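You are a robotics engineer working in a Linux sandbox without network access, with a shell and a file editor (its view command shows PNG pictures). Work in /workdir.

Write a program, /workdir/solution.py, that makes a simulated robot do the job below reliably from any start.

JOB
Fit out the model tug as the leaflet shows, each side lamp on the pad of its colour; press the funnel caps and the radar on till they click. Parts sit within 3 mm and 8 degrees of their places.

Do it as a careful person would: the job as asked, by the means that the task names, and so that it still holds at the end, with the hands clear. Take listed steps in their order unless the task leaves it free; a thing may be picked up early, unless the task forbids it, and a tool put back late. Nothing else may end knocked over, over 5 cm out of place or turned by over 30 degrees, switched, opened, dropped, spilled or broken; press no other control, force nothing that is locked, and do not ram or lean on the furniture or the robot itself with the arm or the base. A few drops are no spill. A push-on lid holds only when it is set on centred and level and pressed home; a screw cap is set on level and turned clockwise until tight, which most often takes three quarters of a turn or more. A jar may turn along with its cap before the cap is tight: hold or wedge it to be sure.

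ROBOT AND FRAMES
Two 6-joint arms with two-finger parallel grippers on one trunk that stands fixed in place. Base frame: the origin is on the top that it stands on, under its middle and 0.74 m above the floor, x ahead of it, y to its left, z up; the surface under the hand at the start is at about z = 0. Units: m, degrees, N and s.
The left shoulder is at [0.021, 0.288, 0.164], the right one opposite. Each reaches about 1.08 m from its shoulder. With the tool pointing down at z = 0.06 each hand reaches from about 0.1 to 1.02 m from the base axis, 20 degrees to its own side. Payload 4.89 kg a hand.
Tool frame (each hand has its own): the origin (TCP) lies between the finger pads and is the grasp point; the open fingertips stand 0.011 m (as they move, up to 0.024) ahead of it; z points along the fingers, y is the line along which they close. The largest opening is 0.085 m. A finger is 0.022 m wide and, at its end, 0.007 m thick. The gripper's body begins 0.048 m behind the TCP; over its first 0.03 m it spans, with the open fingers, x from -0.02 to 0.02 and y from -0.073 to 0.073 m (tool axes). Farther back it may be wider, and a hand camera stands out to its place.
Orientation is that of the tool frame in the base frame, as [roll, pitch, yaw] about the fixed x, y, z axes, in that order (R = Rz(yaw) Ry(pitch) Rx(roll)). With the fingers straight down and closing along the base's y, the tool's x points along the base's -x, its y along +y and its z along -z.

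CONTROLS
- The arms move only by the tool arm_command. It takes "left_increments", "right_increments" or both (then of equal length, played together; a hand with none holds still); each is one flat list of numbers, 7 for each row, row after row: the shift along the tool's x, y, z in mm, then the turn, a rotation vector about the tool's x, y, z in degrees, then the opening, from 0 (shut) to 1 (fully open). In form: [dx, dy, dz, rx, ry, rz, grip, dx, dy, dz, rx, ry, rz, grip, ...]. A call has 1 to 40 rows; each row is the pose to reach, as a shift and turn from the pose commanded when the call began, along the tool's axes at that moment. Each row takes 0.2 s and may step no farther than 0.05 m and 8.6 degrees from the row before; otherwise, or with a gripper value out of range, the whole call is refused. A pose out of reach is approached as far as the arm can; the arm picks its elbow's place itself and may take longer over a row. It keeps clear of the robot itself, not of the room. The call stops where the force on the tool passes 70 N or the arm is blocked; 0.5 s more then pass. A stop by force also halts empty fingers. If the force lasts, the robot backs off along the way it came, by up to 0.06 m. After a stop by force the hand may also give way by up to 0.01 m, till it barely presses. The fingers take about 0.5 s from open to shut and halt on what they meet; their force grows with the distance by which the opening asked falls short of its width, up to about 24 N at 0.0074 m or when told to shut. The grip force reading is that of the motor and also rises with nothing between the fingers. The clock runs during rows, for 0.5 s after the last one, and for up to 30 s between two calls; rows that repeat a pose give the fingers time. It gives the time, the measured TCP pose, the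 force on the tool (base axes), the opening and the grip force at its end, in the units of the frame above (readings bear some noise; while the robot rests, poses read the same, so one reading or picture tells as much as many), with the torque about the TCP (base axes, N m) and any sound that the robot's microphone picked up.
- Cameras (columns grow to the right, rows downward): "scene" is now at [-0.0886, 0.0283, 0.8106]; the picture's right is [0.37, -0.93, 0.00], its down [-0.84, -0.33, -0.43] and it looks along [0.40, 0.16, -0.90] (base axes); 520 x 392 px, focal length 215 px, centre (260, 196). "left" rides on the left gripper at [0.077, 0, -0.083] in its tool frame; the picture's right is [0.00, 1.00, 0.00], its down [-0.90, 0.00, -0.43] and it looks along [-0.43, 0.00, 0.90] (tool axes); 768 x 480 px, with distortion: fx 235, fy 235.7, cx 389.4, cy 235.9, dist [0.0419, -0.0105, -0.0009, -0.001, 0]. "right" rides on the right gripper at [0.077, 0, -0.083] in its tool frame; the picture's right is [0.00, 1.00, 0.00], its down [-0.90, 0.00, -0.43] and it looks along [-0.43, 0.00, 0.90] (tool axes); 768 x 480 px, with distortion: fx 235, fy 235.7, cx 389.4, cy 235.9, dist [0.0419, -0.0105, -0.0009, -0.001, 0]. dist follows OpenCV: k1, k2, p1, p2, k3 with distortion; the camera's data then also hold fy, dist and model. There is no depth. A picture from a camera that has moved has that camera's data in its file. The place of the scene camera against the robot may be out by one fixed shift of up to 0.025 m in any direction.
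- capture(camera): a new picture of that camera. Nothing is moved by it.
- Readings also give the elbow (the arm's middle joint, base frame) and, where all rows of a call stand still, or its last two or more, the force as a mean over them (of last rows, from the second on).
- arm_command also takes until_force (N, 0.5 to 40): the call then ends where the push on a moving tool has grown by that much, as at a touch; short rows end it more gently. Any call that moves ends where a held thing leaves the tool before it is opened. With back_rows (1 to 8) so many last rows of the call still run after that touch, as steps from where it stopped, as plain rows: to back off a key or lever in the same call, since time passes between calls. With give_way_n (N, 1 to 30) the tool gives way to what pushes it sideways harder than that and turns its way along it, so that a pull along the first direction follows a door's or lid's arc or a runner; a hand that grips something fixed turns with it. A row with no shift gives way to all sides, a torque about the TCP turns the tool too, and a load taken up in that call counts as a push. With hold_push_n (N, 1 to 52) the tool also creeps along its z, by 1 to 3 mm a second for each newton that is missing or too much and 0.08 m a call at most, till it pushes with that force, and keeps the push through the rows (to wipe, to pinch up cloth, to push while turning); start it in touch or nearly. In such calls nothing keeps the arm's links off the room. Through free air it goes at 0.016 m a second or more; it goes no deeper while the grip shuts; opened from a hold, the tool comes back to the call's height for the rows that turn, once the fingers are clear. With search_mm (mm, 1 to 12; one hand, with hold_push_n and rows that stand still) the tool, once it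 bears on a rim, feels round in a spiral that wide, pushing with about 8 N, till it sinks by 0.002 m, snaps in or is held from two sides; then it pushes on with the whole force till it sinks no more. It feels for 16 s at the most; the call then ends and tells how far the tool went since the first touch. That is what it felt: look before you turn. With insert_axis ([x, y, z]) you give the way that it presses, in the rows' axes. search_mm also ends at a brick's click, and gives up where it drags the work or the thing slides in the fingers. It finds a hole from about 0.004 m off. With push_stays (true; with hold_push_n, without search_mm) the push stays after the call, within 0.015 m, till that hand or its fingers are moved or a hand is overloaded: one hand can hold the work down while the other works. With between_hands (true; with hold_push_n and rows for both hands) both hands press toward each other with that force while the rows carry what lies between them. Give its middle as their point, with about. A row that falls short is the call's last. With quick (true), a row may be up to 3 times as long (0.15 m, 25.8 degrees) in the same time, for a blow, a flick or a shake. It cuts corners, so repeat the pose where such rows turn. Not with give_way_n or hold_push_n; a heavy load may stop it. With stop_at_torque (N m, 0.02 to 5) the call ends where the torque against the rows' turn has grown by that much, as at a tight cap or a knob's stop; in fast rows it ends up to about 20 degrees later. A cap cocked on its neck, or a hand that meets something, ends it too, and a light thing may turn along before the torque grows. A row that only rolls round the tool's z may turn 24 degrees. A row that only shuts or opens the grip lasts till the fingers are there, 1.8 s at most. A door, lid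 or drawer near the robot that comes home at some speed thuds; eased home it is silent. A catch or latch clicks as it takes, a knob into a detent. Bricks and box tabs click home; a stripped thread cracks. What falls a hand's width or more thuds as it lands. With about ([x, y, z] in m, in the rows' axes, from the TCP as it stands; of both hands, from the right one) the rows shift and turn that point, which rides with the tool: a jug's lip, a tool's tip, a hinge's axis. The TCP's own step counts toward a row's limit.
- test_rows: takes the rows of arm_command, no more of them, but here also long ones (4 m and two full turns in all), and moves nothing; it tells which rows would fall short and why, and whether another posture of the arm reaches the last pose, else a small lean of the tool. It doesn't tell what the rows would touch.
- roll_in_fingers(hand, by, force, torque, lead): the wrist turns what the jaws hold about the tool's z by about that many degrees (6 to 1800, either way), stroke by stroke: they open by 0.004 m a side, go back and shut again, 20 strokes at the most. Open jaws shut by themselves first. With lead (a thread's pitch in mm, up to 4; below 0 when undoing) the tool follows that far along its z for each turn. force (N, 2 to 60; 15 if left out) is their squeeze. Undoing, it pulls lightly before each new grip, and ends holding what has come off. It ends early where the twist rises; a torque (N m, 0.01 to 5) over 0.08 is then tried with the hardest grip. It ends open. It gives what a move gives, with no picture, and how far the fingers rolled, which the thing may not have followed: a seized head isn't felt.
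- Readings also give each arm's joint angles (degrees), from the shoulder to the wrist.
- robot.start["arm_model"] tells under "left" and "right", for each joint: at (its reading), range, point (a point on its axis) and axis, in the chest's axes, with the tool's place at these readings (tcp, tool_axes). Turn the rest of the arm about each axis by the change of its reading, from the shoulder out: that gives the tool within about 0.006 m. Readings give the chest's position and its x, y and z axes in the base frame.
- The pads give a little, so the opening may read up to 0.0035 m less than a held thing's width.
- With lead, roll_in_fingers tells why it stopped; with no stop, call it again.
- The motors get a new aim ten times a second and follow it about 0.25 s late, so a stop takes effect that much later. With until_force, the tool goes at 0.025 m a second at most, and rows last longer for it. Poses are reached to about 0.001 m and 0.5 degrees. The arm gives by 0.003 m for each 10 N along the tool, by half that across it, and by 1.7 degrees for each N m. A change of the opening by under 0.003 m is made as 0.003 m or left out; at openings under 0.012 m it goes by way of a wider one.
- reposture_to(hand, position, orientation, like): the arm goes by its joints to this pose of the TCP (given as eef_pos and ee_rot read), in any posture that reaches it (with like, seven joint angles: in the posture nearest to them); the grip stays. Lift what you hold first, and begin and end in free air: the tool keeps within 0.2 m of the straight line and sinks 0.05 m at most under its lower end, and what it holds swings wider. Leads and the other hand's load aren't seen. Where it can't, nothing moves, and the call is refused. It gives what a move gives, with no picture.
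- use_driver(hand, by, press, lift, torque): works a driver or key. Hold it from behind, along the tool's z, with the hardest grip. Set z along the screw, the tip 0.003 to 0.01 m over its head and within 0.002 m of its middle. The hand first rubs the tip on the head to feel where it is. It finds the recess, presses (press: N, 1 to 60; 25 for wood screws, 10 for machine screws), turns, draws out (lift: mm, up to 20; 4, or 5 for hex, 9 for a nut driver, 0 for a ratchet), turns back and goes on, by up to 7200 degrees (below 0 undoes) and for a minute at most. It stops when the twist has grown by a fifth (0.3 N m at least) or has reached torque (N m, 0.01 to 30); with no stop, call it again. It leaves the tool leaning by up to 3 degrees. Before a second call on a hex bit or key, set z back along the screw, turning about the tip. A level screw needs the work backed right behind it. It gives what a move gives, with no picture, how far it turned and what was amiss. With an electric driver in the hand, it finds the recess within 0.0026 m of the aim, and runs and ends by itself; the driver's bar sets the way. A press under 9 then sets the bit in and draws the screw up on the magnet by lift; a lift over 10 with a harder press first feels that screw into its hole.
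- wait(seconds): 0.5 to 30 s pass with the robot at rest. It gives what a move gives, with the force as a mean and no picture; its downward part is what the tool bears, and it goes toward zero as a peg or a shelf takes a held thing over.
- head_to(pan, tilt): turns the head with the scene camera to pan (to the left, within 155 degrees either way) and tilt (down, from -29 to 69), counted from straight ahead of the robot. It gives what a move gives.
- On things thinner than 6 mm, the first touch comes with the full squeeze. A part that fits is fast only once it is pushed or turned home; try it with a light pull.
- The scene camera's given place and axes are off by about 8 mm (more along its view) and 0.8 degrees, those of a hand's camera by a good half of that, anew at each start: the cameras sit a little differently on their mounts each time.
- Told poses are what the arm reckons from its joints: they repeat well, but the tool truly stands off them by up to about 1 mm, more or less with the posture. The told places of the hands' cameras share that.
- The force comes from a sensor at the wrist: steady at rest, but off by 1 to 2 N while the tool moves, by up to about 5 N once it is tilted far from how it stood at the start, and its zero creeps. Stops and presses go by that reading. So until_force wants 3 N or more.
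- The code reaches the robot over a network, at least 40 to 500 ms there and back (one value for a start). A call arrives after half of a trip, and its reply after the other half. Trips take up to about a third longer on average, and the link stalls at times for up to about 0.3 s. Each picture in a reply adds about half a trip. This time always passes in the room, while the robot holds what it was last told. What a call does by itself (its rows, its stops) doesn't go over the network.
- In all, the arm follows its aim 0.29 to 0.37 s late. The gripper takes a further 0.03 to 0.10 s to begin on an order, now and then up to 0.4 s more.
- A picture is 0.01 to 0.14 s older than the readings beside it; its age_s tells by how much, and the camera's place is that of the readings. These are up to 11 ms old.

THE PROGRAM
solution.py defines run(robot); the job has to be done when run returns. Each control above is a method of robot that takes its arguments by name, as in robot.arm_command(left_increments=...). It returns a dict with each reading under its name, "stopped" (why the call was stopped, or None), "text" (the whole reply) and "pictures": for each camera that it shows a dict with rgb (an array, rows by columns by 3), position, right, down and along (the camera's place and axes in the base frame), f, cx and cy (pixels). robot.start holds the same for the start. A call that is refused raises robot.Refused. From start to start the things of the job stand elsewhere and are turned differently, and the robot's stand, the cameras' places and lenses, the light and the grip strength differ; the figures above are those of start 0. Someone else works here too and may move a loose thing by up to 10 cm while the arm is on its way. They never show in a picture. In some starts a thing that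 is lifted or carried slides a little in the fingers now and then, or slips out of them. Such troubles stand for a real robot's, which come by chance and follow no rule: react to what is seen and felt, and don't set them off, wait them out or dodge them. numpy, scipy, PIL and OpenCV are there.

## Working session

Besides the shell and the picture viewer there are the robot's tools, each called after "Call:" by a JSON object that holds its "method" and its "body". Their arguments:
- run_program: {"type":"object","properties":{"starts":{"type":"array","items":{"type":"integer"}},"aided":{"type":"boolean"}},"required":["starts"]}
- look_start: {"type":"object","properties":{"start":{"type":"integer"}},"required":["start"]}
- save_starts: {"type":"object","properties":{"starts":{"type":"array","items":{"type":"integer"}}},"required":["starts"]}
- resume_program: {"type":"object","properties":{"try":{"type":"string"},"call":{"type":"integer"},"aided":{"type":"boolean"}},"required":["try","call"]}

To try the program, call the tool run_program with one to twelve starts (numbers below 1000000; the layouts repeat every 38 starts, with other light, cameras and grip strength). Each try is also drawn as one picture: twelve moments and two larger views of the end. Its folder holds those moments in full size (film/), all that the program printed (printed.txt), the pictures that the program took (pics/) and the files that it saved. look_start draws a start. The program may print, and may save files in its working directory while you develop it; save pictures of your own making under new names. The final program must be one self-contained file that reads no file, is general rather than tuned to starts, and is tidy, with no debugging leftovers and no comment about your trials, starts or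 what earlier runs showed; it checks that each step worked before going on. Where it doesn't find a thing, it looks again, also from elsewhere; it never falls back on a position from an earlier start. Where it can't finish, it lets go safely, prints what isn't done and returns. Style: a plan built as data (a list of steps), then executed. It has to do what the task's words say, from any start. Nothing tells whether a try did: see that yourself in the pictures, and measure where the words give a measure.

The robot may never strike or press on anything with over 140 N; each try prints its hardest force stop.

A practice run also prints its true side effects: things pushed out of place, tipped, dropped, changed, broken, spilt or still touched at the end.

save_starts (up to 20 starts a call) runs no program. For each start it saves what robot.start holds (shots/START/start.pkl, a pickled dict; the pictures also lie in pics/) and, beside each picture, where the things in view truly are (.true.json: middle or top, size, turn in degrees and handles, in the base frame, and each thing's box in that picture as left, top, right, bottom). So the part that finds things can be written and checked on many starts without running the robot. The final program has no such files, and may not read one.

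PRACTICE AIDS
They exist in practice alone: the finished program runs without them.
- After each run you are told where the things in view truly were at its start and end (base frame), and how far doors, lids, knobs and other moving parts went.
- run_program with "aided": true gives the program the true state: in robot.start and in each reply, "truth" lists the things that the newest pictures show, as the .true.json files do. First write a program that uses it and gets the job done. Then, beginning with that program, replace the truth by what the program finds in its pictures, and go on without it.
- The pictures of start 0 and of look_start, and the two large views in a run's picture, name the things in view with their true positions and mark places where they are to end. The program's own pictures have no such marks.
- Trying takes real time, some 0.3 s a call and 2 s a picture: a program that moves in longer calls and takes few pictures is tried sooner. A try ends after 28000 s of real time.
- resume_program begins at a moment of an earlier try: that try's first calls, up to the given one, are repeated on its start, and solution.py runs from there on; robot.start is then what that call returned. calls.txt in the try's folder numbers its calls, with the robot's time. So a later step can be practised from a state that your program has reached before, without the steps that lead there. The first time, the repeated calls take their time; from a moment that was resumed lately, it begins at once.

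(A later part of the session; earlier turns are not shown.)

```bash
        space, halves = Space(self.world, 1, part), np.ptp(part.shape.corners, axis=0) * (0.5, 0.5, 2)
        room = np.minimum(cKDTree(space.points[:, :2]).query(spots[:, :2])[0], space.room_gaps(spots) - 0.03) - halves[:2].min()
        costs = 0.04 / np.maximum(room, 0.001) + 2 * np.linalg.norm(spots - part.centre, axis=1) + 5 * spots[:, 1] ** 2
        chosen = []
        for k in np.argsort(costs):
            if all(np.linalg.norm(spots[k] - other) > 0.05 for _, other in chosen):
                chosen.append((costs[k], spots[k]))
        places = [(cost - chosen[0][0], pose(spot, rot("z", spin))) for cost, spot in chosen[:10] for spin in ANY[::2]]
        gaps = [box_gap(apply(inverse(T), space.points), part.shape.centre, halves) for _, T in places]
        return [(cost + 2 * (1 - gap / FAR), T) for (cost, T), gap in zip(places, gaps)
                if gap > 0.006 and self.world.off_mat(apply(T, part.shape.corners)).max() < 0]

    def onto(self, part, seat):
        """The move of a standing part straight to its seat."""
        spins = ANY if part.name in ROUND else ACROSS if part.name in TWO_WAY else (0,)
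        grasps = self.grasps(part, GRIPS[part.name], FITTING) if tilt(part.pose) < 45 else []
        return self.move(part, grasps, [(0, seat @ turn("z", spin)) for spin in spins], seat[2, 3])

    def stand_up(self, part):
        """The move that stands the part upright on a free spot."""
        grips = GRIPS[part.name] + PEG_GRIPS.get(part.name, [])
        return self.move(part, self.grasps(part, grips, FITTING + RIGHTING), self.free_places(part))

    def unload(self, hand, tool, held):
        """Where a hand can set down what it holds: standing if it is held so, else as it hangs."""
        part, space = replace(held, pose=tool @ held.pose), self.spaces[hand]
        resting = np.eye(4) if tilt(part.pose) < 45 else at_rest(part.shape, part.pose[:3, :3])
        goals = [(cost + self.posture_cost(hand, T @ resting @ inverse(held.pose)), T @ resting) for cost, T in self.free_places(part)]
        return cheapest(goals, lambda goal: (min(9, space.cost(corridor(goal @ inverse(held.pose), 0.05 * UP), WIDEST / 2)), goal))[1]

''')
sub('i_moves','''        turned = pose(rotation=np.eye(3) if standing else turn_onto(flat[:, 2], np.array([-1.0, 0, 0])) @ flat)
        resting = shifted(turned, -apply(turned, part.shape.centre) * (1, 1, 0) - UP * apply(turned, part.shape.corners)[:, 2].min())
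''','''        resting = at_rest(part.shape, np.eye(3) if standing else turn_onto(flat[:, 2], np.array([-1.0, 0, 0])) @ flat)
''')
sub('i_moves','def finger_corners(','''def at_rest(shape, rotation):
    """The pose in which a shape, so turned, rests on the origin."""
    return pose(-rotation @ shape.centre * (1, 1, 0) - UP * (shape.corners @ rotation[2]).min(), rotation)


def finger_corners(''')
sub('z_dev',"if not self.replay: pickle.dump((self.calls,self.kept,self.states),open('record.pkl','wb'))\n    def finish(self,job): self.checkpoint(job,len(PLAN))","pickle.dump((self.calls,self.kept,self.states),open('record.pkl','wb'))\n    def finish(self,job): self.checkpoint(job,99)")
sub('z_dev',"or 'sound' in r['text'] or 'click' in r['text']:","or 'heard' in r['text'] or 'out of reach' in r['text'] or 'leant' in r['text']:")
sub('z_dev',"('left_','right_','chest','head','clock')","('left_','right_','chest','head ','clock','left joints','right joints')",0)
sub('z_dev',"loose=[(b.name,b.pose,b.sure)","marks=[b.mark for b in w.loose],loose=[(b.name,b.pose,b.sure)")
E
sed -i 's/W.hull.pose@st.place/W.hull.pose@pose(np.array(st.seat)*MM)/g' tmp/plan1.py
python3 build.py && export OMP_NUM_THREADS=1 && cat > tmp/t.py <<'E'
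exec(open('tmp/plan1.py').read().split("if __name__")[0])
W=world(39); S=Space(W,-1)
for q in ([68.9,68.1,17.5,84.1,85.4,68.2],[68.6,70,19,102.6,70,-19.9],[66,68,17.5,84.1,85.4,68.2]): print(S.arm_gap(forward(np.array(q),-1)))
E
python3 tmp/t.py; (python3 tmp/plan1.py 39 42 44 45 48 51 53 55 > tmp/a.txt 2>&1 &) ; python3 tmp/plan1.py 60 61 64 66 68 69 70 75; sleep 20; cat tmp/a.txt
```

```text
1895 lines
-0.0054454349411032915
-0.0027330606587575162
0.015501123440716566
60 28s bollard*[r w13 t82 l0>8 3.1s] bollard*[l w16 t90 l35>55 0.5s] capstan*[l w30 t82 l20>16 3.9s] capstan*[l w22 t90 l35>55 0.7s] radar*[l w22 t116 l14>12 10.2s] radar*[l w38 t90 l43>47 0.5s]
61 15s bollard*[r w16 t83 l20>13 3.1s] bollard*[r w16 t90 l43>47 1.0s] winch[l w42 t30 l18>14 NOROUTE1 NOROUTE2 0.2s] radar*[r w21 t83 l20>22 3.5s] radar*[r w38 t90 l43>47 1.2s]
64 16s deckhouse*[l w58 t10 l57>55 2.7s] mast*[l w18 t89 l0>1 2.4s] mast*[r w18 t90 l43>47 0.6s] radar*[r w33 t89 l20>20 4.0s] radar*[r w38 t90 l43>47 0.8s]
66 13s capstan*[l w18 t84 l20>14 3.7s] capstan*[l w22 t90 l35>55 1.1s] searchlight*[r w14 t89 l27>62 0.3s] radar*[r w38 t89 l42>47 0.7s]
68 15s winch[l w42 t0 l0>1 NOROUTE1 NOROUTE2 0.0s] wheelhouse*[l w49 t12 l45>55 1.9s] radar*[r w22 t118 l14>14 4.3s] radar*[r w38 t90 l35>55 0.8s]
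69 8s work boat*[l w24 t22 l29>20 NOROUTE1 NOROUTE2 0.2s] wheelhouse[l w46 t5 l5>2 NOROUTE1 NOROUTE2 0.1s] radar*[r w38 t90 l55>35 0.7s]
70 19s bollard*[r w16 t83 l0>7 3.3s] bollard*[r w16 t90 l43>47 0.9s] bollard*[r w13 t96 l0>6 2.8s] bollard*[r w16 t90 l43>47 0.8s] capstan*[r w22 t85 l50>35 0.7s] radar*[l w38 t89 l0>1 2.3s] radar*[l w38 t90 l55>35 0.8s]
75 21s funnel*[l w23 t90 l20>20 3.5s] funnel*[l w22 t90 l55>35 0.9s] funnel*[l w22 t90 l0>0 2.7s] funnel*[l w22 t90 l35>55 0.9s] searchlight*[r w27 t109 l14>5 2.9s] searchlight*[l w14 t90 l35>55 0.7s] radar*[r w38 t89 l0>1 2.4s] radar*[l w38 t90 l35>55 0.4s]
39 7s radar*[r w38 t90 l35>55 0.7s]
42 14s bollard*[r w16 t84 l0>6 3.0s] bollard*[r w16 t90 l35>55 0.8s] capstan*[r w22 t84 l49>35 0.6s] funnel*[r w22 t90 l35>55 0.4s] radar*[l w38 t90 l0>0 2.5s] radar*[l w38 t90 l28>62 0.4s]
44 13s bollard*[l w16 t81 l0>9 3.0s] bollard*[l w16 t90 l43>47 0.8s] searchlight*[l w15 t92 l14>14 3.0s] searchlight*[l w14 t90 l28>62 0.4s] radar*[l w38 t90 l35>55 0.4s]
45 12s radar*[r w39 t89 l20>19 3.7s] radar*[r w38 t90 l43>47 0.8s]
48 8s funnel cap[l w23 t32 l15>23 NOROUTE1 NOROUTE2 0.1s] radar*[l w39 t89 l0>1 2.4s] radar*[l w38 t90 l43>47 0.9s]
51 22s deckhouse*[l w6 t8 l34>40 6.3s] funnel*[l w48 t90 l0>0 3.3s] funnel*[l w22 t90 l43>47 0.8s] searchlight*[r w14 t90 l43>47 0.2s] mast*[r w58 t89 l0>1 2.9s] mast*[r w18 t90 l43>47 0.6s] radar*[l w38 t89 l34>55 0.4s]
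53 9s winch[r w42 t1 l12>12 NOROUTE1 NOROUTE2 0.1s] funnel*[r w22 t90 l43>47 0.6s] radar*[r w38 t91 l0>1 2.5s] radar*[r w38 t90 l43>47 0.8s]
55 11s searchlight*[l w15 t89 l20>19 3.5s] searchlight*[l w14 t90 l35>55 0.7s] radar*[r w38 t90 l35>55 0.6s]
```

```bash
cd /workdir; ls; wc -l src/*; cat build.py; cat tmp/ed.py; cat tmp/plan1.py
```

```text
build.py
data
lib0.py
pics
runs
shots
solution.py
src
start0
tmp
   103 src/a_base.py
    60 src/b_kin.py
    50 src/c_paints.py
   128 src/c_shapes.py
    33 src/d_hand.py
    74 src/d_parts.py
   214 src/e_vision.py
    92 src/f_search.py
   260 src/g_world.py
   128 src/h_space.py
   225 src/i_moves.py
    26 src/j_plan.py
    76 src/k_hand.py
   372 src/l_job.py
    54 src/z_dev.py
  1895 total
import glob,sys,os
files=sorted(glob.glob('/workdir/src/*.py'))
final=len(sys.argv)>1 and sys.argv[1]=='final'
text=''.join(open(f).read() for f in files if not (final and 'z_dev' in f))
if final: text=''.join(l for l in text.splitlines(True) if not l.rstrip().endswith('#dev'))
open('/workdir/solution.py','w').write(text); compile(text,'solution.py','exec'); print(len(text.splitlines()),'lines')
def sub(f,a,b,n=1):
    f='/workdir/src/'+f+'.py'
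    s=open(f).read(); assert s.count(a)>=1,(f,a); assert n==0 or s.count(a)==1,(f,a,s.count(a)); open(f,'w').write(s.replace(a,b))
def cut(f,a,b,new):
    f='/workdir/src/'+f+'.py'
    s=open(f).read(); i=s.index(a); j=s.index(b,i+1) if b else len(s); open(f,'w').write(s[:i]+new+s[j:])
exec(open('tmp/lib.py').read())
def world(n):
    W=World()
    for name,T in pickle.load(open(f'tmp/w/all{n}.pkl','rb')):
        b=Body(name,SHAPES[name],T)
        if name in KIT: W.loose.append(b)
        else: setattr(W,name,b)
    return W
def desc(m):
    T=m.part.pose@m.tool; G=m.goal@m.tool
    return f"{m.part.name}{'' if m.final else '*'}[{m.hand[0]} w{m.width*1000:.0f} t{tilt(m.part.pose):.0f} l{180-tilt(T):.0f}>{180-tilt(G):.0f}"
if __name__=='__main__':
  for n in map(int,sys.argv[1:]):
    W=world(n); act=None; out=[]; cur={h:forward(PARK_JOINTS,s) for h,s in SIDES.items()}; t00=time.time()
    for st in PLAN:
        for k in range(4):
            t0=time.time()
            m=Planner(W,act,[]).next_move([b for b in W.loose if b.name==st.part],W.hull.pose@pose(np.array(st.seat)*MM))
            if not m: out.append(f'NONE:{st.part}'); b=[b for b in W.loose if b.name==st.part][0]; b.pose=W.hull.pose@pose(np.array(st.seat)*MM); W.loose.remove(b); W.fitted.append(b); break
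            t1=time.time(); h=m.hand; sd=SIDES[h]; bad=''
            if act and act!=h:
                if Space(W,SIDES[act]).route(cur[act],forward(PARK_JOINTS,SIDES[act]),WIDEST,None) is None: bad+=' NOPARK'
                cur[act]=forward(PARK_JOINTS,SIDES[act])
            act=h; A=shifted(m.part.pose@m.tool,m.way); B=shifted(m.goal@m.tool,UP*standoff(m.part,m.goal))
            if Space(W,sd).route(cur[h],A,m.opening,None) is None: bad+=' NOROUTE1'
            if Space(W,sd,m.part).route(A,B,m.width,Body('h',m.part.shape,inverse(m.tool),True)) is None: bad+=' NOROUTE2'
            cur[h]=B
            if bad or not m.final or t1-t0>4: out.append(desc(m)+f'{bad} {t1-t0:.1f}s]')
            m.part.pose=m.goal
            if m.final: W.loose.remove(m.part); W.fitted.append(m.part); break
    print(n,f'{time.time()-t00:.0f}s',' '.join(out),flush=True)
```

```bash
cd /workdir; cat src/a_base.py src/b_kin.py src/h_space.py src/i_moves.py
```

```text
import heapq
import itertools
from dataclasses import dataclass, field, replace
from functools import cached_property, lru_cache

import cv2
import numpy as np
from scipy import ndimage
from scipy.spatial import ConvexHull, cKDTree
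from scipy.spatial.transform import Rotation

MM = 0.001
UP = np.array([0.0, 0.0, 1.0])


# ---------------------------------------------------------------- poses (4 x 4 matrices)

def pose(position=(0, 0, 0), rotation=np.eye(3)):
    T = np.eye(4)
    T[:3, :3], T[:3, 3] = rotation, position
    return T


def rot(axis, degrees):
    """The turn about the x, y or z axis."""
    c, s = np.cos(np.radians(degrees)), np.sin(np.radians(degrees))
    return np.array({"x": [[1, 0, 0], [0, c, -s], [0, s, c]],
                     "y": [[c, 0, s], [0, 1, 0], [-s, 0, c]],
                     "z": [[c, -s, 0], [s, c, 0], [0, 0, 1]]}[axis], float)


def turn(axis, degrees):
    return pose(rotation=rot(axis, degrees))


def inverse(T):
    return pose(-T[:3, :3].T @ T[:3, 3], T[:3, :3].T)


def rigid(T):
    """The pose with its axes made exactly square."""
    u, _, v = np.linalg.svd(T[:3, :3])
    return pose(T[:3, 3], u @ v)


def apply(T, points):
    return np.asarray(points) @ T[:3, :3].T + T[:3, 3]


def shifted(T, shift):
    return pose(T[:3, 3] + shift, T[:3, :3])


def rotvec(R):
    return Rotation.from_matrix(R).as_rotvec()


def from_rotvec(v):
    return cv2.Rodrigues(np.asarray(v, float))[0]


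def unit(v):
    return v / np.maximum(np.linalg.norm(v, axis=-1, keepdims=True), 1e-12)


def angle_between(a, b):
    return np.degrees(np.arccos(np.clip(unit(a) @ unit(b), -1, 1)))


def distance(A, B):
    return np.linalg.norm(A[:3, 3] - B[:3, 3])


def twist(A, B):
    """The angle between two poses."""
    return np.degrees(np.arccos(np.clip((np.sum(A[:3, :3] * B[:3, :3]) - 1) / 2, -1, 1)))


def tilt(T):
    return angle_between(T[:3, 2], UP)


def heading(v):
    return np.degrees(np.arctan2(v[1], v[0]))


def wrap(degrees):
    return (degrees + 180) % 360 - 180


def between(A, B, t):
    """The pose at the fraction t of the straight way from A to B."""
    return pose((1 - t) * A[:3, 3] + t * B[:3, 3], A[:3, :3] @ from_rotvec(t * rotvec(A[:3, :3].T @ B[:3, :3])))


def turn_onto(a, b):
    """The smallest turn that brings the direction a to b."""
    return from_rotvec(unit(np.cross(a, b) + 1e-12) * np.radians(angle_between(a, b)))


def tool_down(position, yaw=0.0, lean=0.0, roll=0.0):
    """A tool pose with the fingers down and the camera behind them, seen along yaw; lean swings them to the camera's side."""
    return pose(position, rot("z", yaw) @ rot("y", lean) @ rot("x", roll) @ np.diag([-1.0, 1.0, -1.0]))


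# ---------------------------------------------------------------- the arms' kinematics

SIDES = {"left": 1, "right": -1}
BASE_XY, SHOULDER_Z = np.array([0.06, 0.42]), 0.164
UPPER_ARM, FOREARM, WRIST_OFFSET, WRIST_LINK, HAND_LENGTH = 0.425, 0.392, 0.134, 0.1, 0.242
JOINT_LOW = np.array([-60, -60, 12, -60, 15, -168])
JOINT_HIGH = np.array([110, 100, 160, 265, 165, 168])
PARK_JOINTS = np.array([40.0, -5.0, 35.0, 30.0, 90.0, 40.0])


def mirrored(T, side):
    """The right arm is the mirror image of the left one."""
    M = np.diag([1.0, side, 1.0, 1.0])
    return M @ T @ M


def arm_frames(q):
    """The left arm's joint centres, from the base out, and its tool pose at the joint angles q."""
    q1, q2, q3, q4, q5, q6 = np.radians(q)
    ahead, across = np.array([np.cos(q1), -np.sin(q1), 0]), np.array([np.sin(q1), np.cos(q1), 0])
    top = np.array([*BASE_XY, SHOULDER_Z])
    elbow = top + UPPER_ARM * (np.sin(q2) * ahead + np.cos(q2) * UP)
    wrist = elbow + FOREARM * (np.sin(q2 + q3) * ahead + np.cos(q2 + q3) * UP)
    pitch = q4 - q2 - q3
    link = np.cos(pitch) * ahead + np.sin(pitch) * UP
    z = np.sin(q5) * np.cross(across, link) - np.cos(q5) * across
    x = -np.cos(q6) * link + np.sin(q6) * np.cross(z, link)
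    flange = wrist - WRIST_OFFSET * across + WRIST_LINK * link
    tool = pose(flange + HAND_LENGTH * z, np.c_[x, np.cross(z, x), z])
    inward = -WRIST_OFFSET * across
    return np.array([top, top + inward, elbow + inward, elbow, wrist, wrist + inward, flange]), tool


def forward(q, side):
    return mirrored(arm_frames(q)[1], side)


def joints_for(T, side):
    """The joint angles (elbow up, wrist ahead) that give the tool pose T, or None."""
    T = mirrored(T, side)
    x, z = T[:3, 0], T[:3, 2]
    flange = T[:3, 3] - HAND_LENGTH * z - [*BASE_XY, SHOULDER_Z]
    radius = np.hypot(*flange[:2])
    if radius < WRIST_OFFSET + 0.03:
        return None
    q1 = -np.arctan2(flange[1], flange[0]) - np.arcsin(WRIST_OFFSET / radius)
    ahead, across = np.array([np.cos(q1), -np.sin(q1), 0]), np.array([np.sin(q1), np.cos(q1), 0])
    link = unit(np.cross(z, across))
    wrist = flange - WRIST_LINK * link
    out, high = wrist @ ahead, wrist[2]
    bend = (out ** 2 + high ** 2 - UPPER_ARM ** 2 - FOREARM ** 2) / (2 * UPPER_ARM * FOREARM)
    if abs(bend) > 1:
        return None
    q3 = np.arccos(bend)
    q2 = np.arctan2(out, high) - np.arctan2(FOREARM * np.sin(q3), UPPER_ARM + FOREARM * np.cos(q3))
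    q = np.degrees([q1, q2, q3, q2 + q3 + np.arctan2(link[2], link @ ahead), np.arccos(-z @ across),
                    np.arctan2(x @ np.cross(z, link), -x @ link)])
    return q if np.all(q >= JOINT_LOW) and np.all(q <= JOINT_HIGH) else None


# ---------------------------------------------------------------- keeping clear

FAR, FINGER_CORNERS = 0.015, 48
# The head's pedestal, plate, post and housing as (from, to, radius).
HEAD = [((0, 0, 0), (0, 0, 0.1), 0.04), ((-0.1, 0, 0.14), (0.05, 0, 0.14), 0.02),
        ((0, 0, 0.15), (-0.06, 0, 0.8), 0.02), ((-0.09, 0, 0.78), (-0.09, 0, 0.85), 0.08)]
# The room that the robot's controller leaves round a hand, as balls (x, y, z, radius) in the tool frame.
HAND_BALLS = np.array([(0, 0, 0.01, 0.04), (0, 0, -0.045, 0.05), (0, 0.06, -0.05, 0.035), (0, -0.06, -0.05, 0.035),
                       (0.08, 0, -0.09, 0.025), (0, 0, -0.11, 0.068), (0, 0, -0.17, 0.068)])


@lru_cache(maxsize=None)
def hand_boxes(opening):
    """Boxes round the half of the hand with y > 0, as centres and half sizes, and the corners of both halves."""
    y, tip = opening / 2 / MM, fingertip_z(opening) / MM
    spans = MM * np.array([
        [(-8.5, 8.5), (y, y + 7.5), (tip - 3, tip)], [(-11, 11), (y, y + 7.5), (tip - 38, tip - 2.5)],
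        [(-7.5, 7.5), (y + 7, y + 13), (tip - 40, tip - 5)], [(-21, 21), (y + 1, y + 15), (-48, tip - 37)],
        [(-15, 15), (y + 1, y + 35), (-48, tip - 43)], [(-15, 15), (y + 1, max(54, y + 35)), (-50, tip - 56)],
        [(-24, 24), (0, max(65, y + 35)), (-96, -46)], [(-64, 0), (0, 20), (-124, -76)],
        [(-42, 42), (0, 42), (-250, -96)], [(36, 108), (0, 18), (-134, -78)]])
    corners = np.vstack([np.array(box(*span)) * (1, side, 1) for span in spans for side in (1, -1)])
    return np.float32(spans.mean(axis=2)), np.float32(np.ptp(spans, axis=2) / 2), corners


def box_gap(points, centres, halves):
    outside = np.maximum(np.abs(points[:, None] - centres) - halves, 0)
    return np.sqrt(np.einsum("ijk,ijk->ij", outside, outside).min(initial=FAR ** 2))


def capsule_gap(balls, capsules):
    a, b, radii = (np.array(column, float) for column in zip(*capsules))
    offsets = balls[:, None, :3] - a
    along = np.clip((offsets * (b - a)).sum(axis=2) / ((b - a) ** 2).sum(axis=1), 0, 1)
    return (np.linalg.norm(offsets - along[..., None] * (b - a), axis=2) - radii - balls[:, 3:]).min()


def arm_capsules(joints):
    return [(a, b, 0.08) for a, b in zip([joints[0] * (1, 1, 0), *joints], joints)]


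def sweep(A, B, side):
    """Tool poses, a row apart, along which the joints turn evenly from A to B; None if an end is out of reach."""
    a, b = joints_for(A, side), joints_for(B, side)
    if a is None or b is None:
        return None
    fine = [forward(a + (b - a) * t, side) for t in np.linspace(0, 1, 9)]
    count = int(8 * max(max(distance(P, Q) / 0.04, twist(P, Q) / 7.5) for P, Q in zip(fine, fine[1:]))) + 1
    return [forward(a + (b - a) * (k + 1) / count, side) for k in range(count)] + [B]


class Space:
    """The room as it is known now, for one arm while the other is parked. The fingers may come close to what lies at a seat's level."""

    def __init__(self, world, side, without=None, level=None):
        self.world, self.side = world, side
        things = [apply(body.pose, body.shape.cloud) for body in world.bodies if body not in (world.leaflet, without)]
        self.points = np.float32(np.vstack([*things, apply(world.leaflet.pose, world.leaflet.shape.edges[:, :3])]))
        self.tree = cKDTree(self.points[::4])
        if level is not None:
            self.points[np.abs(self.points[:, 2] - level) < 0.007, 2] -= 0.007
        self.walls = world.mat.pose[:2, 3] + (0.36, 0.585)
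        joints, tool = arm_frames(PARK_JOINTS)
        self.others = HEAD + arm_capsules(np.r_[joints, [tool[:3, 3]]] * (1, -side, 1))

    def room_gaps(self, points):
        """How far each point is from the walls and the leaflet."""
        leaflet = self.world.leaflet
        return np.min([-leaflet.shape.solids[1].depth(apply(inverse(leaflet.pose), points)) - 0.002,
                       self.walls[0] - points[:, 0], self.walls[1] - points[:, 1], points[:, 1] + 0.68], axis=0)

    def hand_gap(self, T, opening, held=None, grazing=False):
        """How far, up to FAR, the hand and what it holds are from the things. Grazing fingers may come close to the floor."""
        centres, halves, corners = hand_boxes(round(opening, 3))
        points = apply(np.float32(inverse(T)), self.points)
        points = points[(points[:, 2] < 0.11) & (np.abs(points[:, 1]) < 0.095) & (np.abs(points[:, 0]) < 0.125)]
        near = points[points[:, 2] < 0.04]
        near[:, 1] = np.abs(near[:, 1])
        gap, corners = box_gap(near, centres, halves), apply(T, corners)
        if held:
            gap = min(gap, box_gap(apply(inverse(held.pose), points), held.shape.centre, np.ptp(held.shape.corners, axis=0) / 2))
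            corners = np.r_[corners, apply(T @ held.pose, held.shape.corners)]
        heights = corners[:, 2] - self.world.floor(corners)
        heights[:FINGER_CORNERS] *= 10 if grazing else 1
        return min(gap, self.room_gaps(corners).min(), heights.min())

    def arm_gap(self, T):
        """How far the arm is from the robot itself and from the room at this tool pose; -1 where it can't get there."""
        q = joints_for(T, self.side)
        if q is None:
            return -1
        joints = arm_frames(q)[0] * (1, self.side, 1)
        upper, fore, wrist = (np.c_[np.vstack([np.linspace(joints[k], joints[k + 1], count) for k, count in links]), np.full(size, radius)]
                              for links, size, radius in ((((1, 7), (2, 2)), 9, 0.06), (((3, 7),), 7, 0.055), (((4, 3), (5, 3)), 6, 0.065)))
        housings = np.c_[[*np.linspace(joints[1], 1.5 * joints[1] - 0.5 * joints[0], 3), joints[2]], np.full(4, 0.078)]
        hand, links = np.c_[apply(T, HAND_BALLS[:, :3]), HAND_BALLS[:, 3]], np.r_[upper, fore, wrist, housings]
        room = np.min([self.room_gaps(links[:, :3]), self.tree.query(links[:, :3], distance_upper_bound=0.1)[0], links[:, 2]], axis=0)
        return min(capsule_gap(np.r_[hand, wrist], arm_capsules(joints)[:3]), capsule_gap(np.r_[hand, links], self.others),
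                   (room - links[:, 3]).min() - 0.01)

    def cost(self, poses, opening):
        """What it costs to pass these tool poses: more for narrow gaps, infinite where the robot can't."""
        arm = hand = FAR
        for T in poses:
            arm = min(arm, self.arm_gap(T))
            hand = min(hand, self.hand_gap(T, opening, grazing=True)) if arm > -0.008 else 0
            if hand < 0.0012:
                return np.inf
        return max(0, 1 - hand / 0.008) ** 2 * 3 + (1 - arm / FAR) ** 2

    def route(self, start, goal, opening, held):
        """The lowest clear way from one tool pose to another, or None."""
        hand = min(0.012, self.hand_gap(start, opening, held), self.hand_gap(goal, opening, held)) * 0.9
        arm = min(0.005, self.arm_gap(start), self.arm_gap(goal)) - 0.002
        middle = tool_down((0.38, 0.08 * self.side, 0.3))
        heights = (0, 0.1, 0.13, 0.16, 0.2, 0.25, 0.32)[2 if distance(start, goal) > 0.06 else 0:]
        for via, height in itertools.product(([], [middle]), heights):
            up, over = (shifted(T, UP * max(0, height - T[2, 3])) for T in (start, goal))
            corners = [start, up, *via, over, goal]
            legs = [sweep(A, B, self.side) for A, B in zip(corners, corners[1:]) if not np.allclose(A, B)]
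            if None not in legs:
                path = [start, *itertools.chain(*legs)]
                probes = path[1:] + [between(A, B, 0.5) for A, B in zip(path, path[1:])]
                if all(self.hand_gap(T, opening, held) >= hand for T in probes) and all(self.arm_gap(T) >= arm for T in path[1:]):
                    return path[1:] + [goal]
        return None


# ---------------------------------------------------------------- choosing grasps

@dataclass(frozen=True)
class Grip:
    """Pads that close along the part's y, turned by one of the yaws, on a point, and reach past it by depth; in mm.

    They stay above the floor, a height in the part's frame."""
    yaws: tuple
    width: float
    point: tuple
    depth: float
    penalty: float = 0
    floor: float = 0


def by_pegs(top, *places):
    return [Grip(ANY, 6, (x, y, top + 5.5), 4, 2 + np.hypot(x, y) / 20, top + 0.5) for x, y in places]


ANY, ACROSS, ALONG = tuple(range(0, 360, 15)), (0, 180), (90, 270)
GRIPS = {
    "bollard": [Grip(ANY, 15.8, (0, 0, 18), 14)],
    "capstan": [Grip(ANY, 22, (0, 0, 22), 16)],
    "work boat": [Grip(ALONG, 24, (0, 0, 9), 7)],
    "winch": [Grip(ACROSS, 42, (0, 0, 7), 5), Grip(ALONG, 28, (0, 0, 7), 5)],
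    "deckhouse": [Grip(ACROSS, 58, (x, 0, 16), 12, abs(x) / 25) for x in (0, 25, -25)],
    "funnel": [Grip(ANY, 22, (0, 0, 24), 12)],
    "wheelhouse": [Grip(ACROSS, 46, (-2, 0, 16), 12), Grip(ALONG, 49, (0.5, 0, 16), 12, 0.5)],
    "funnel cap": [Grip(ANY, 22.8, (0, 0, 7), 5.5)],
    "roof": [Grip(ACROSS, 58, (-2, 0, 7), 5.5), Grip(ALONG, 62, (1, 0, 7), 5.5, 0.5)],
    "searchlight": [Grip(ACROSS, 14, (0, 0, 17), 12), Grip(ALONG, 14, (0, 0, 17), 12, 1)],
    "red lamp": [Grip(ANY, 12.8, (0, 0, 11), 7)],
    "green lamp": [Grip(ANY, 12.8, (0, 0, 11), 7)],
    "mast": [Grip(ANY, 17.3, (0, 0, 9), 6), Grip(ANY, 18.2, (0, 0, 53.5), 9, 2)],
    "radar": [Grip(ACROSS, 37.6, (0, 0, 16.5), 10), Grip(ALONG, 16, (0, 0, 7), 5.5, 0.5)],
}
# Grips that serve only to fetch a part out of a corner.
PEG_GRIPS = {"deckhouse": by_pegs(27.8, (16, 0), (42, 0), (-38, 15), (-38, -15)), "wheelhouse": by_pegs(29.8, (12, 0), (-12, 0)),
             "roof": by_pegs(11.8, (21, 0), (-19, 0), (0, 21), (0, -21))}
LET_GO, TIP_ROOM = 0.007, 0.0011
# Leans of the tool against a part's axis, to fit it and to stand it up.
FITTING, RIGHTING = (0, 12, -12, 25, -25), (-35, -28, -20, 33, 40, 47, 55, 62, 70)


@dataclass(frozen=True)
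class Move:
    """How a hand takes a part, by which way it comes and leaves, and where it sets the part down."""
    hand: str
    part: Body
    tool: np.ndarray  # in the part's frame
    width: float
    opening: float = WIDEST
    way: np.ndarray = None
    goal: np.ndarray = None
    final: bool = False


def cheapest(options, *stages):
    """The lowest total cost among (cost, option) pairs and its option. Each stage adds to the cost and fills the option in."""
    heap = sorted((cost, k, 0, option) for k, (cost, option) in enumerate(options) if cost < np.inf)
    while heap:
        cost, k, done, option = heapq.heappop(heap)
        if done == len(stages):
            return cost + 0.1 * done, option
        extra, option = stages[done](option)
        if extra < np.inf:
            heapq.heappush(heap, (cost + extra - 0.1, k, done + 1, option))
    return np.inf, None


def standoff(part, T):
    """How far from a part at the pose T a hand stops to look, with its fingers clear of it."""
    return max(0.055, np.ptp(apply(T, part.shape.corners)[:, 2]) + 0.02)


def corridor(T, way):
    return [shifted(T, way * share) for share in (0, 0.2, 0.5, 1)]


def at_rest(shape, rotation):
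    """The pose in which a shape, so turned, rests on the origin."""
    return pose(-rotation @ shape.centre * (1, 1, 0) - UP * (shape.corners @ rotation[2]).min(), rotation)


def finger_corners(*openings):
    return np.vstack([hand_boxes(round(opening, 3))[2][:FINGER_CORNERS] for opening in openings])


def pinch(points):
    """Where pads, their tips at z = 0, meet these points: middle, width and how askew; None if they would slide off."""
    wide, inner = (points[(np.abs(points[:, 0]) < 0.0105 - margin) & (points[:, 2] < -margin)] for margin in (0, 0.002))
    if len(inner) < 10 or max(wide[:, 1].max() - inner[:, 1].max(), inner[:, 1].min() - wide[:, 1].min()) > 0.0008:
        return None
    low, high = wide[:, 1].min(), wide[:, 1].max()
    one, other = (wide[np.abs(wide[:, 1] - side) < 0.0005][:, ::2] for side in (low, high))
    return ((low + high) / 2, high - low, cKDTree(one).query(other)[0].min() / (high - low)) if 0.008 < high - low < 0.075 else None


class Planner:
    def __init__(self, world, active, refused):
        self.world, self.active, self.refused = world, active, refused
        self.spaces = {hand: Space(world, side) for hand, side in SIDES.items()}

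    def posture_cost(self, hand, T):
        """More for a leaning tool, a wound wrist or a stretched arm; infinite out of reach and where a move went wrong before."""
        q = joints_for(T, SIDES[hand])
        if q is None or any(hand == name and distance(T, other) < 0.015 and twist(T, other) < 10 for name, other in self.refused):
            return np.inf
        return ((180 - tilt(T)) / 50) ** 2 + (q[5] / 220) ** 4 + max(0, 1 - q[2] / 70)

    def heights(self, points):
        return (points[..., 2] - self.world.floor(points)).min(axis=-1)

    def grasps(self, part, grips, leans):
        """(cost, tool in the part's frame, width) for these grips, each as deep as the floor allows."""
        level = heading(part.pose[2, :3])
        for grip in grips:
            width, depths, yaws = grip.width * MM, np.arange(grip.depth, 2.9, -0.5), np.add(grip.yaws, level * (part.name in ROUND))
            if tilt(part.pose) > 45:
                yaws = [yaw for yaw in (level, level + 180) if np.abs(wrap(yaws - yaw)).min() < 20]
            for yaw, lean in itertools.product(yaws, leans):
                centred = tool_down(np.array(grip.point) * MM, yaw, lean)
                asides = (0,) if lean == 0 else (0, 4, -4, 7.5, -7.5) if grip.floor else (0, 4, -4)
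                for aside in asides if (part.pose @ centred)[2, 2] < -0.3 else ():
                    shifts = np.c_[np.full(len(depths), aside), 0 * depths, depths - fingertip_z(width) / MM] * MM
                    corners = apply(centred, finger_corners(width) + shifts[:, None])
                    free = np.minimum(corners[..., 2].min(axis=1) - grip.floor * MM, self.heights(apply(part.pose, corners))) > TIP_ROOM
                    if free.any():
                        cost = grip.penalty + 0.05 * abs(aside) + 4 * (1 / depths[free.argmax()] - 1 / grip.depth)
                        yield cost, centred @ pose(shifts[free.argmax()]), width

    def pinches(self, part):
        """(cost, tool in the part's frame, width) for any pinch from above that will hold, for a part that none of its grips can take."""
        surface, reach = np.r_[part.shape.skin[:, :3], part.shape.edges[:, :3]], min(0.7 * part.shape.radius, 0.016)
        yaws = np.add(ANY, heading(self.world.mat.pose[:3, 0]))
        for yaw, lean, roll, aside in itertools.product(yaws, (0, 20, -20, 38), (0, 14, -14), np.linspace(-reach, reach, 7)):
            centred = tool_down(part.centre, yaw, lean, roll) @ pose((aside, 0, 0))
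            points = apply(inverse(centred) @ part.pose, surface)
            points = points[np.abs(points[:, 0]) < 0.011]
            for depth in np.arange(0.008, points[:, 2].min(initial=0) + 0.003, -0.0012):
                if contact := pinch(points - (0, 0, depth)):
                    middle, width, askew = contact
                    T = centred @ pose((0, middle, depth - fingertip_z(width)))
                    if askew < 0.3 and self.heights(apply(T, finger_corners(width, width + 0.01))) > TIP_ROOM:
                        yield 4 * askew + np.hypot(aside, middle) / reach - 100 * depth, inverse(part.pose) @ T, width
                        break

    def move(self, part, grasps, goals, level=None):
        """The cheapest move with one of the grasps to one of the (cost, pose) goals, or None. Level is that of a seat."""
        foot, settings = apply(part.pose, part.shape.corners)[:, 2].min(), {}
        occupied, vacated = ({hand: Space(self.world, side, *state) for hand, side in SIDES.items()}
                             for state in ((None, foot if foot > 0.03 else None), (part, level)))

        def taking(move):
            T = part.pose @ move.tool
            ways = standoff(part, part.pose) * unit(np.array([UP - T[:3, 1] * T[2, 1], -T[:3, 2]]))
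            choices = itertools.product(np.minimum(move.width + np.array([0.018, 0.01]), WIDEST), ways)
            return cheapest([(0.1 * k, replace(move, opening=opening, way=way)) for k, (opening, way) in enumerate(choices)],
                            lambda choice: (occupied[choice.hand].cost(corridor(T, choice.way), choice.opening), choice))

        def setting(move):
            def clearance(T):
                return vacated[move.hand].cost(corridor(T, UP * standoff(part, T @ inverse(move.tool))), move.width + LET_GO), T

            spun = part.name in ROUND and tilt(goals[0][1]) < 45
            tool = turn("z", -heading(move.tool[:3, 1])) @ move.tool if spun else move.tool
            key = move.hand, move.width, tuple(tool.round(5).ravel())
            if key not in settings:
                settings[key] = cheapest([(cost + self.posture_cost(move.hand, goal @ tool), goal @ tool) for cost, goal in goals], clearance)
            cost, end = settings[key]
            return cost, None if end is None else replace(move, goal=end @ inverse(move.tool), final=level is not None)

        return cheapest([(cost + self.posture_cost(hand, part.pose @ tool) + 0.3 * (hand != self.active), Move(hand, part, tool, width))
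                         for cost, tool, width in grasps for hand in SIDES], taking, setting)[1]

    def free_places(self, part):
        """(cost, pose) for some spots on the mat with room all round, the roomiest and nearest, at the turns that fit."""
        spots = apply(self.world.mat.pose, [T[:3, 3] for T in grid(range(-100, 101, 20), range(-340, 341, 20), (MAT_HEIGHT / MM,))])
        space, halves = Space(self.world, 1, part), np.ptp(part.shape.corners, axis=0) * (0.5, 0.5, 2)
        room = np.minimum(cKDTree(space.points[:, :2]).query(spots[:, :2])[0], space.room_gaps(spots) - 0.03) - halves[:2].min()
        costs = 0.04 / np.maximum(room, 0.001) + 2 * np.linalg.norm(spots - part.centre, axis=1) + 5 * spots[:, 1] ** 2
        chosen = []
        for k in np.argsort(costs):
            if all(np.linalg.norm(spots[k] - other) > 0.05 for _, other in chosen):
                chosen.append((costs[k], spots[k]))
        places = [(cost - chosen[0][0], pose(spot, rot("z", spin))) for cost, spot in chosen[:10] for spin in ANY[::2]]
        gaps = [box_gap(apply(inverse(T), space.points), part.shape.centre, halves) for _, T in places]
        return [(cost + 2 * (1 - gap / FAR), T) for (cost, T), gap in zip(places, gaps)
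                if gap > 0.006 and self.world.off_mat(apply(T, part.shape.corners)).max() < 0]

    def onto(self, part, seat):
        """The move of a standing part straight to its seat."""
        spins = ANY if part.name in ROUND else ACROSS if part.name in TWO_WAY else (0,)
        grasps = self.grasps(part, GRIPS[part.name], FITTING) if tilt(part.pose) < 45 else []
        return self.move(part, grasps, [(0, seat @ turn("z", spin)) for spin in spins], seat[2, 3])

    def stand_up(self, part):
        """The move that stands the part upright on a free spot."""
        grips = GRIPS[part.name] + PEG_GRIPS.get(part.name, [])
        return self.move(part, self.grasps(part, grips, FITTING + RIGHTING), self.free_places(part))

    def unload(self, hand, tool, held):
        """Where a hand can set down what it holds: standing if it is held so, else as it hangs."""
        part, space = replace(held, pose=tool @ held.pose), self.spaces[hand]
        resting = np.eye(4) if tilt(part.pose) < 45 else at_rest(part.shape, part.pose[:3, :3])
        goals = [(cost + self.posture_cost(hand, T @ resting @ inverse(held.pose)), T @ resting) for cost, T in self.free_places(part)]
        return cheapest(goals, lambda goal: (min(9, space.cost(corridor(goal @ inverse(held.pose), 0.05 * UP), WIDEST / 2)), goal))[1]

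    def shift(self, part):
        """The move that brings the part to a free spot, standing or lying level, and turned so that a hand can go on from there."""
        axis, standing = part.pose[:3, 2], tilt(part.pose) < 45
        flat = rot("z", 180 - heading(axis)) @ part.pose[:3, :3]
        resting = at_rest(part.shape, np.eye(3) if standing else turn_onto(flat[:, 2], np.array([-1.0, 0, 0])) @ flat)
        next_grasp = tool_down((0, 0, 0.025), 0, 0 if standing else -28)
        goals = [(cost + min(self.posture_cost(hand, place @ next_grasp) + space.cost([place @ next_grasp], 0.04)
                             for hand, space in self.spaces.items()), place @ resting) for cost, place in self.free_places(part)]
        return self.move(part, self.pinches(part), goals)

    def next_move(self, parts, seat):
        """The next move toward getting one of these like parts onto the seat, or None."""
        parts = sorted(parts, key=lambda part: tilt(part.pose) / 30 - SIDES.get(self.active, 0) * part.centre[1])
        plannings = (lambda part: self.onto(part, seat), self.stand_up, self.shift)
        return next(filter(None, (planning(part) for planning in plannings for part in parts)), None)
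```

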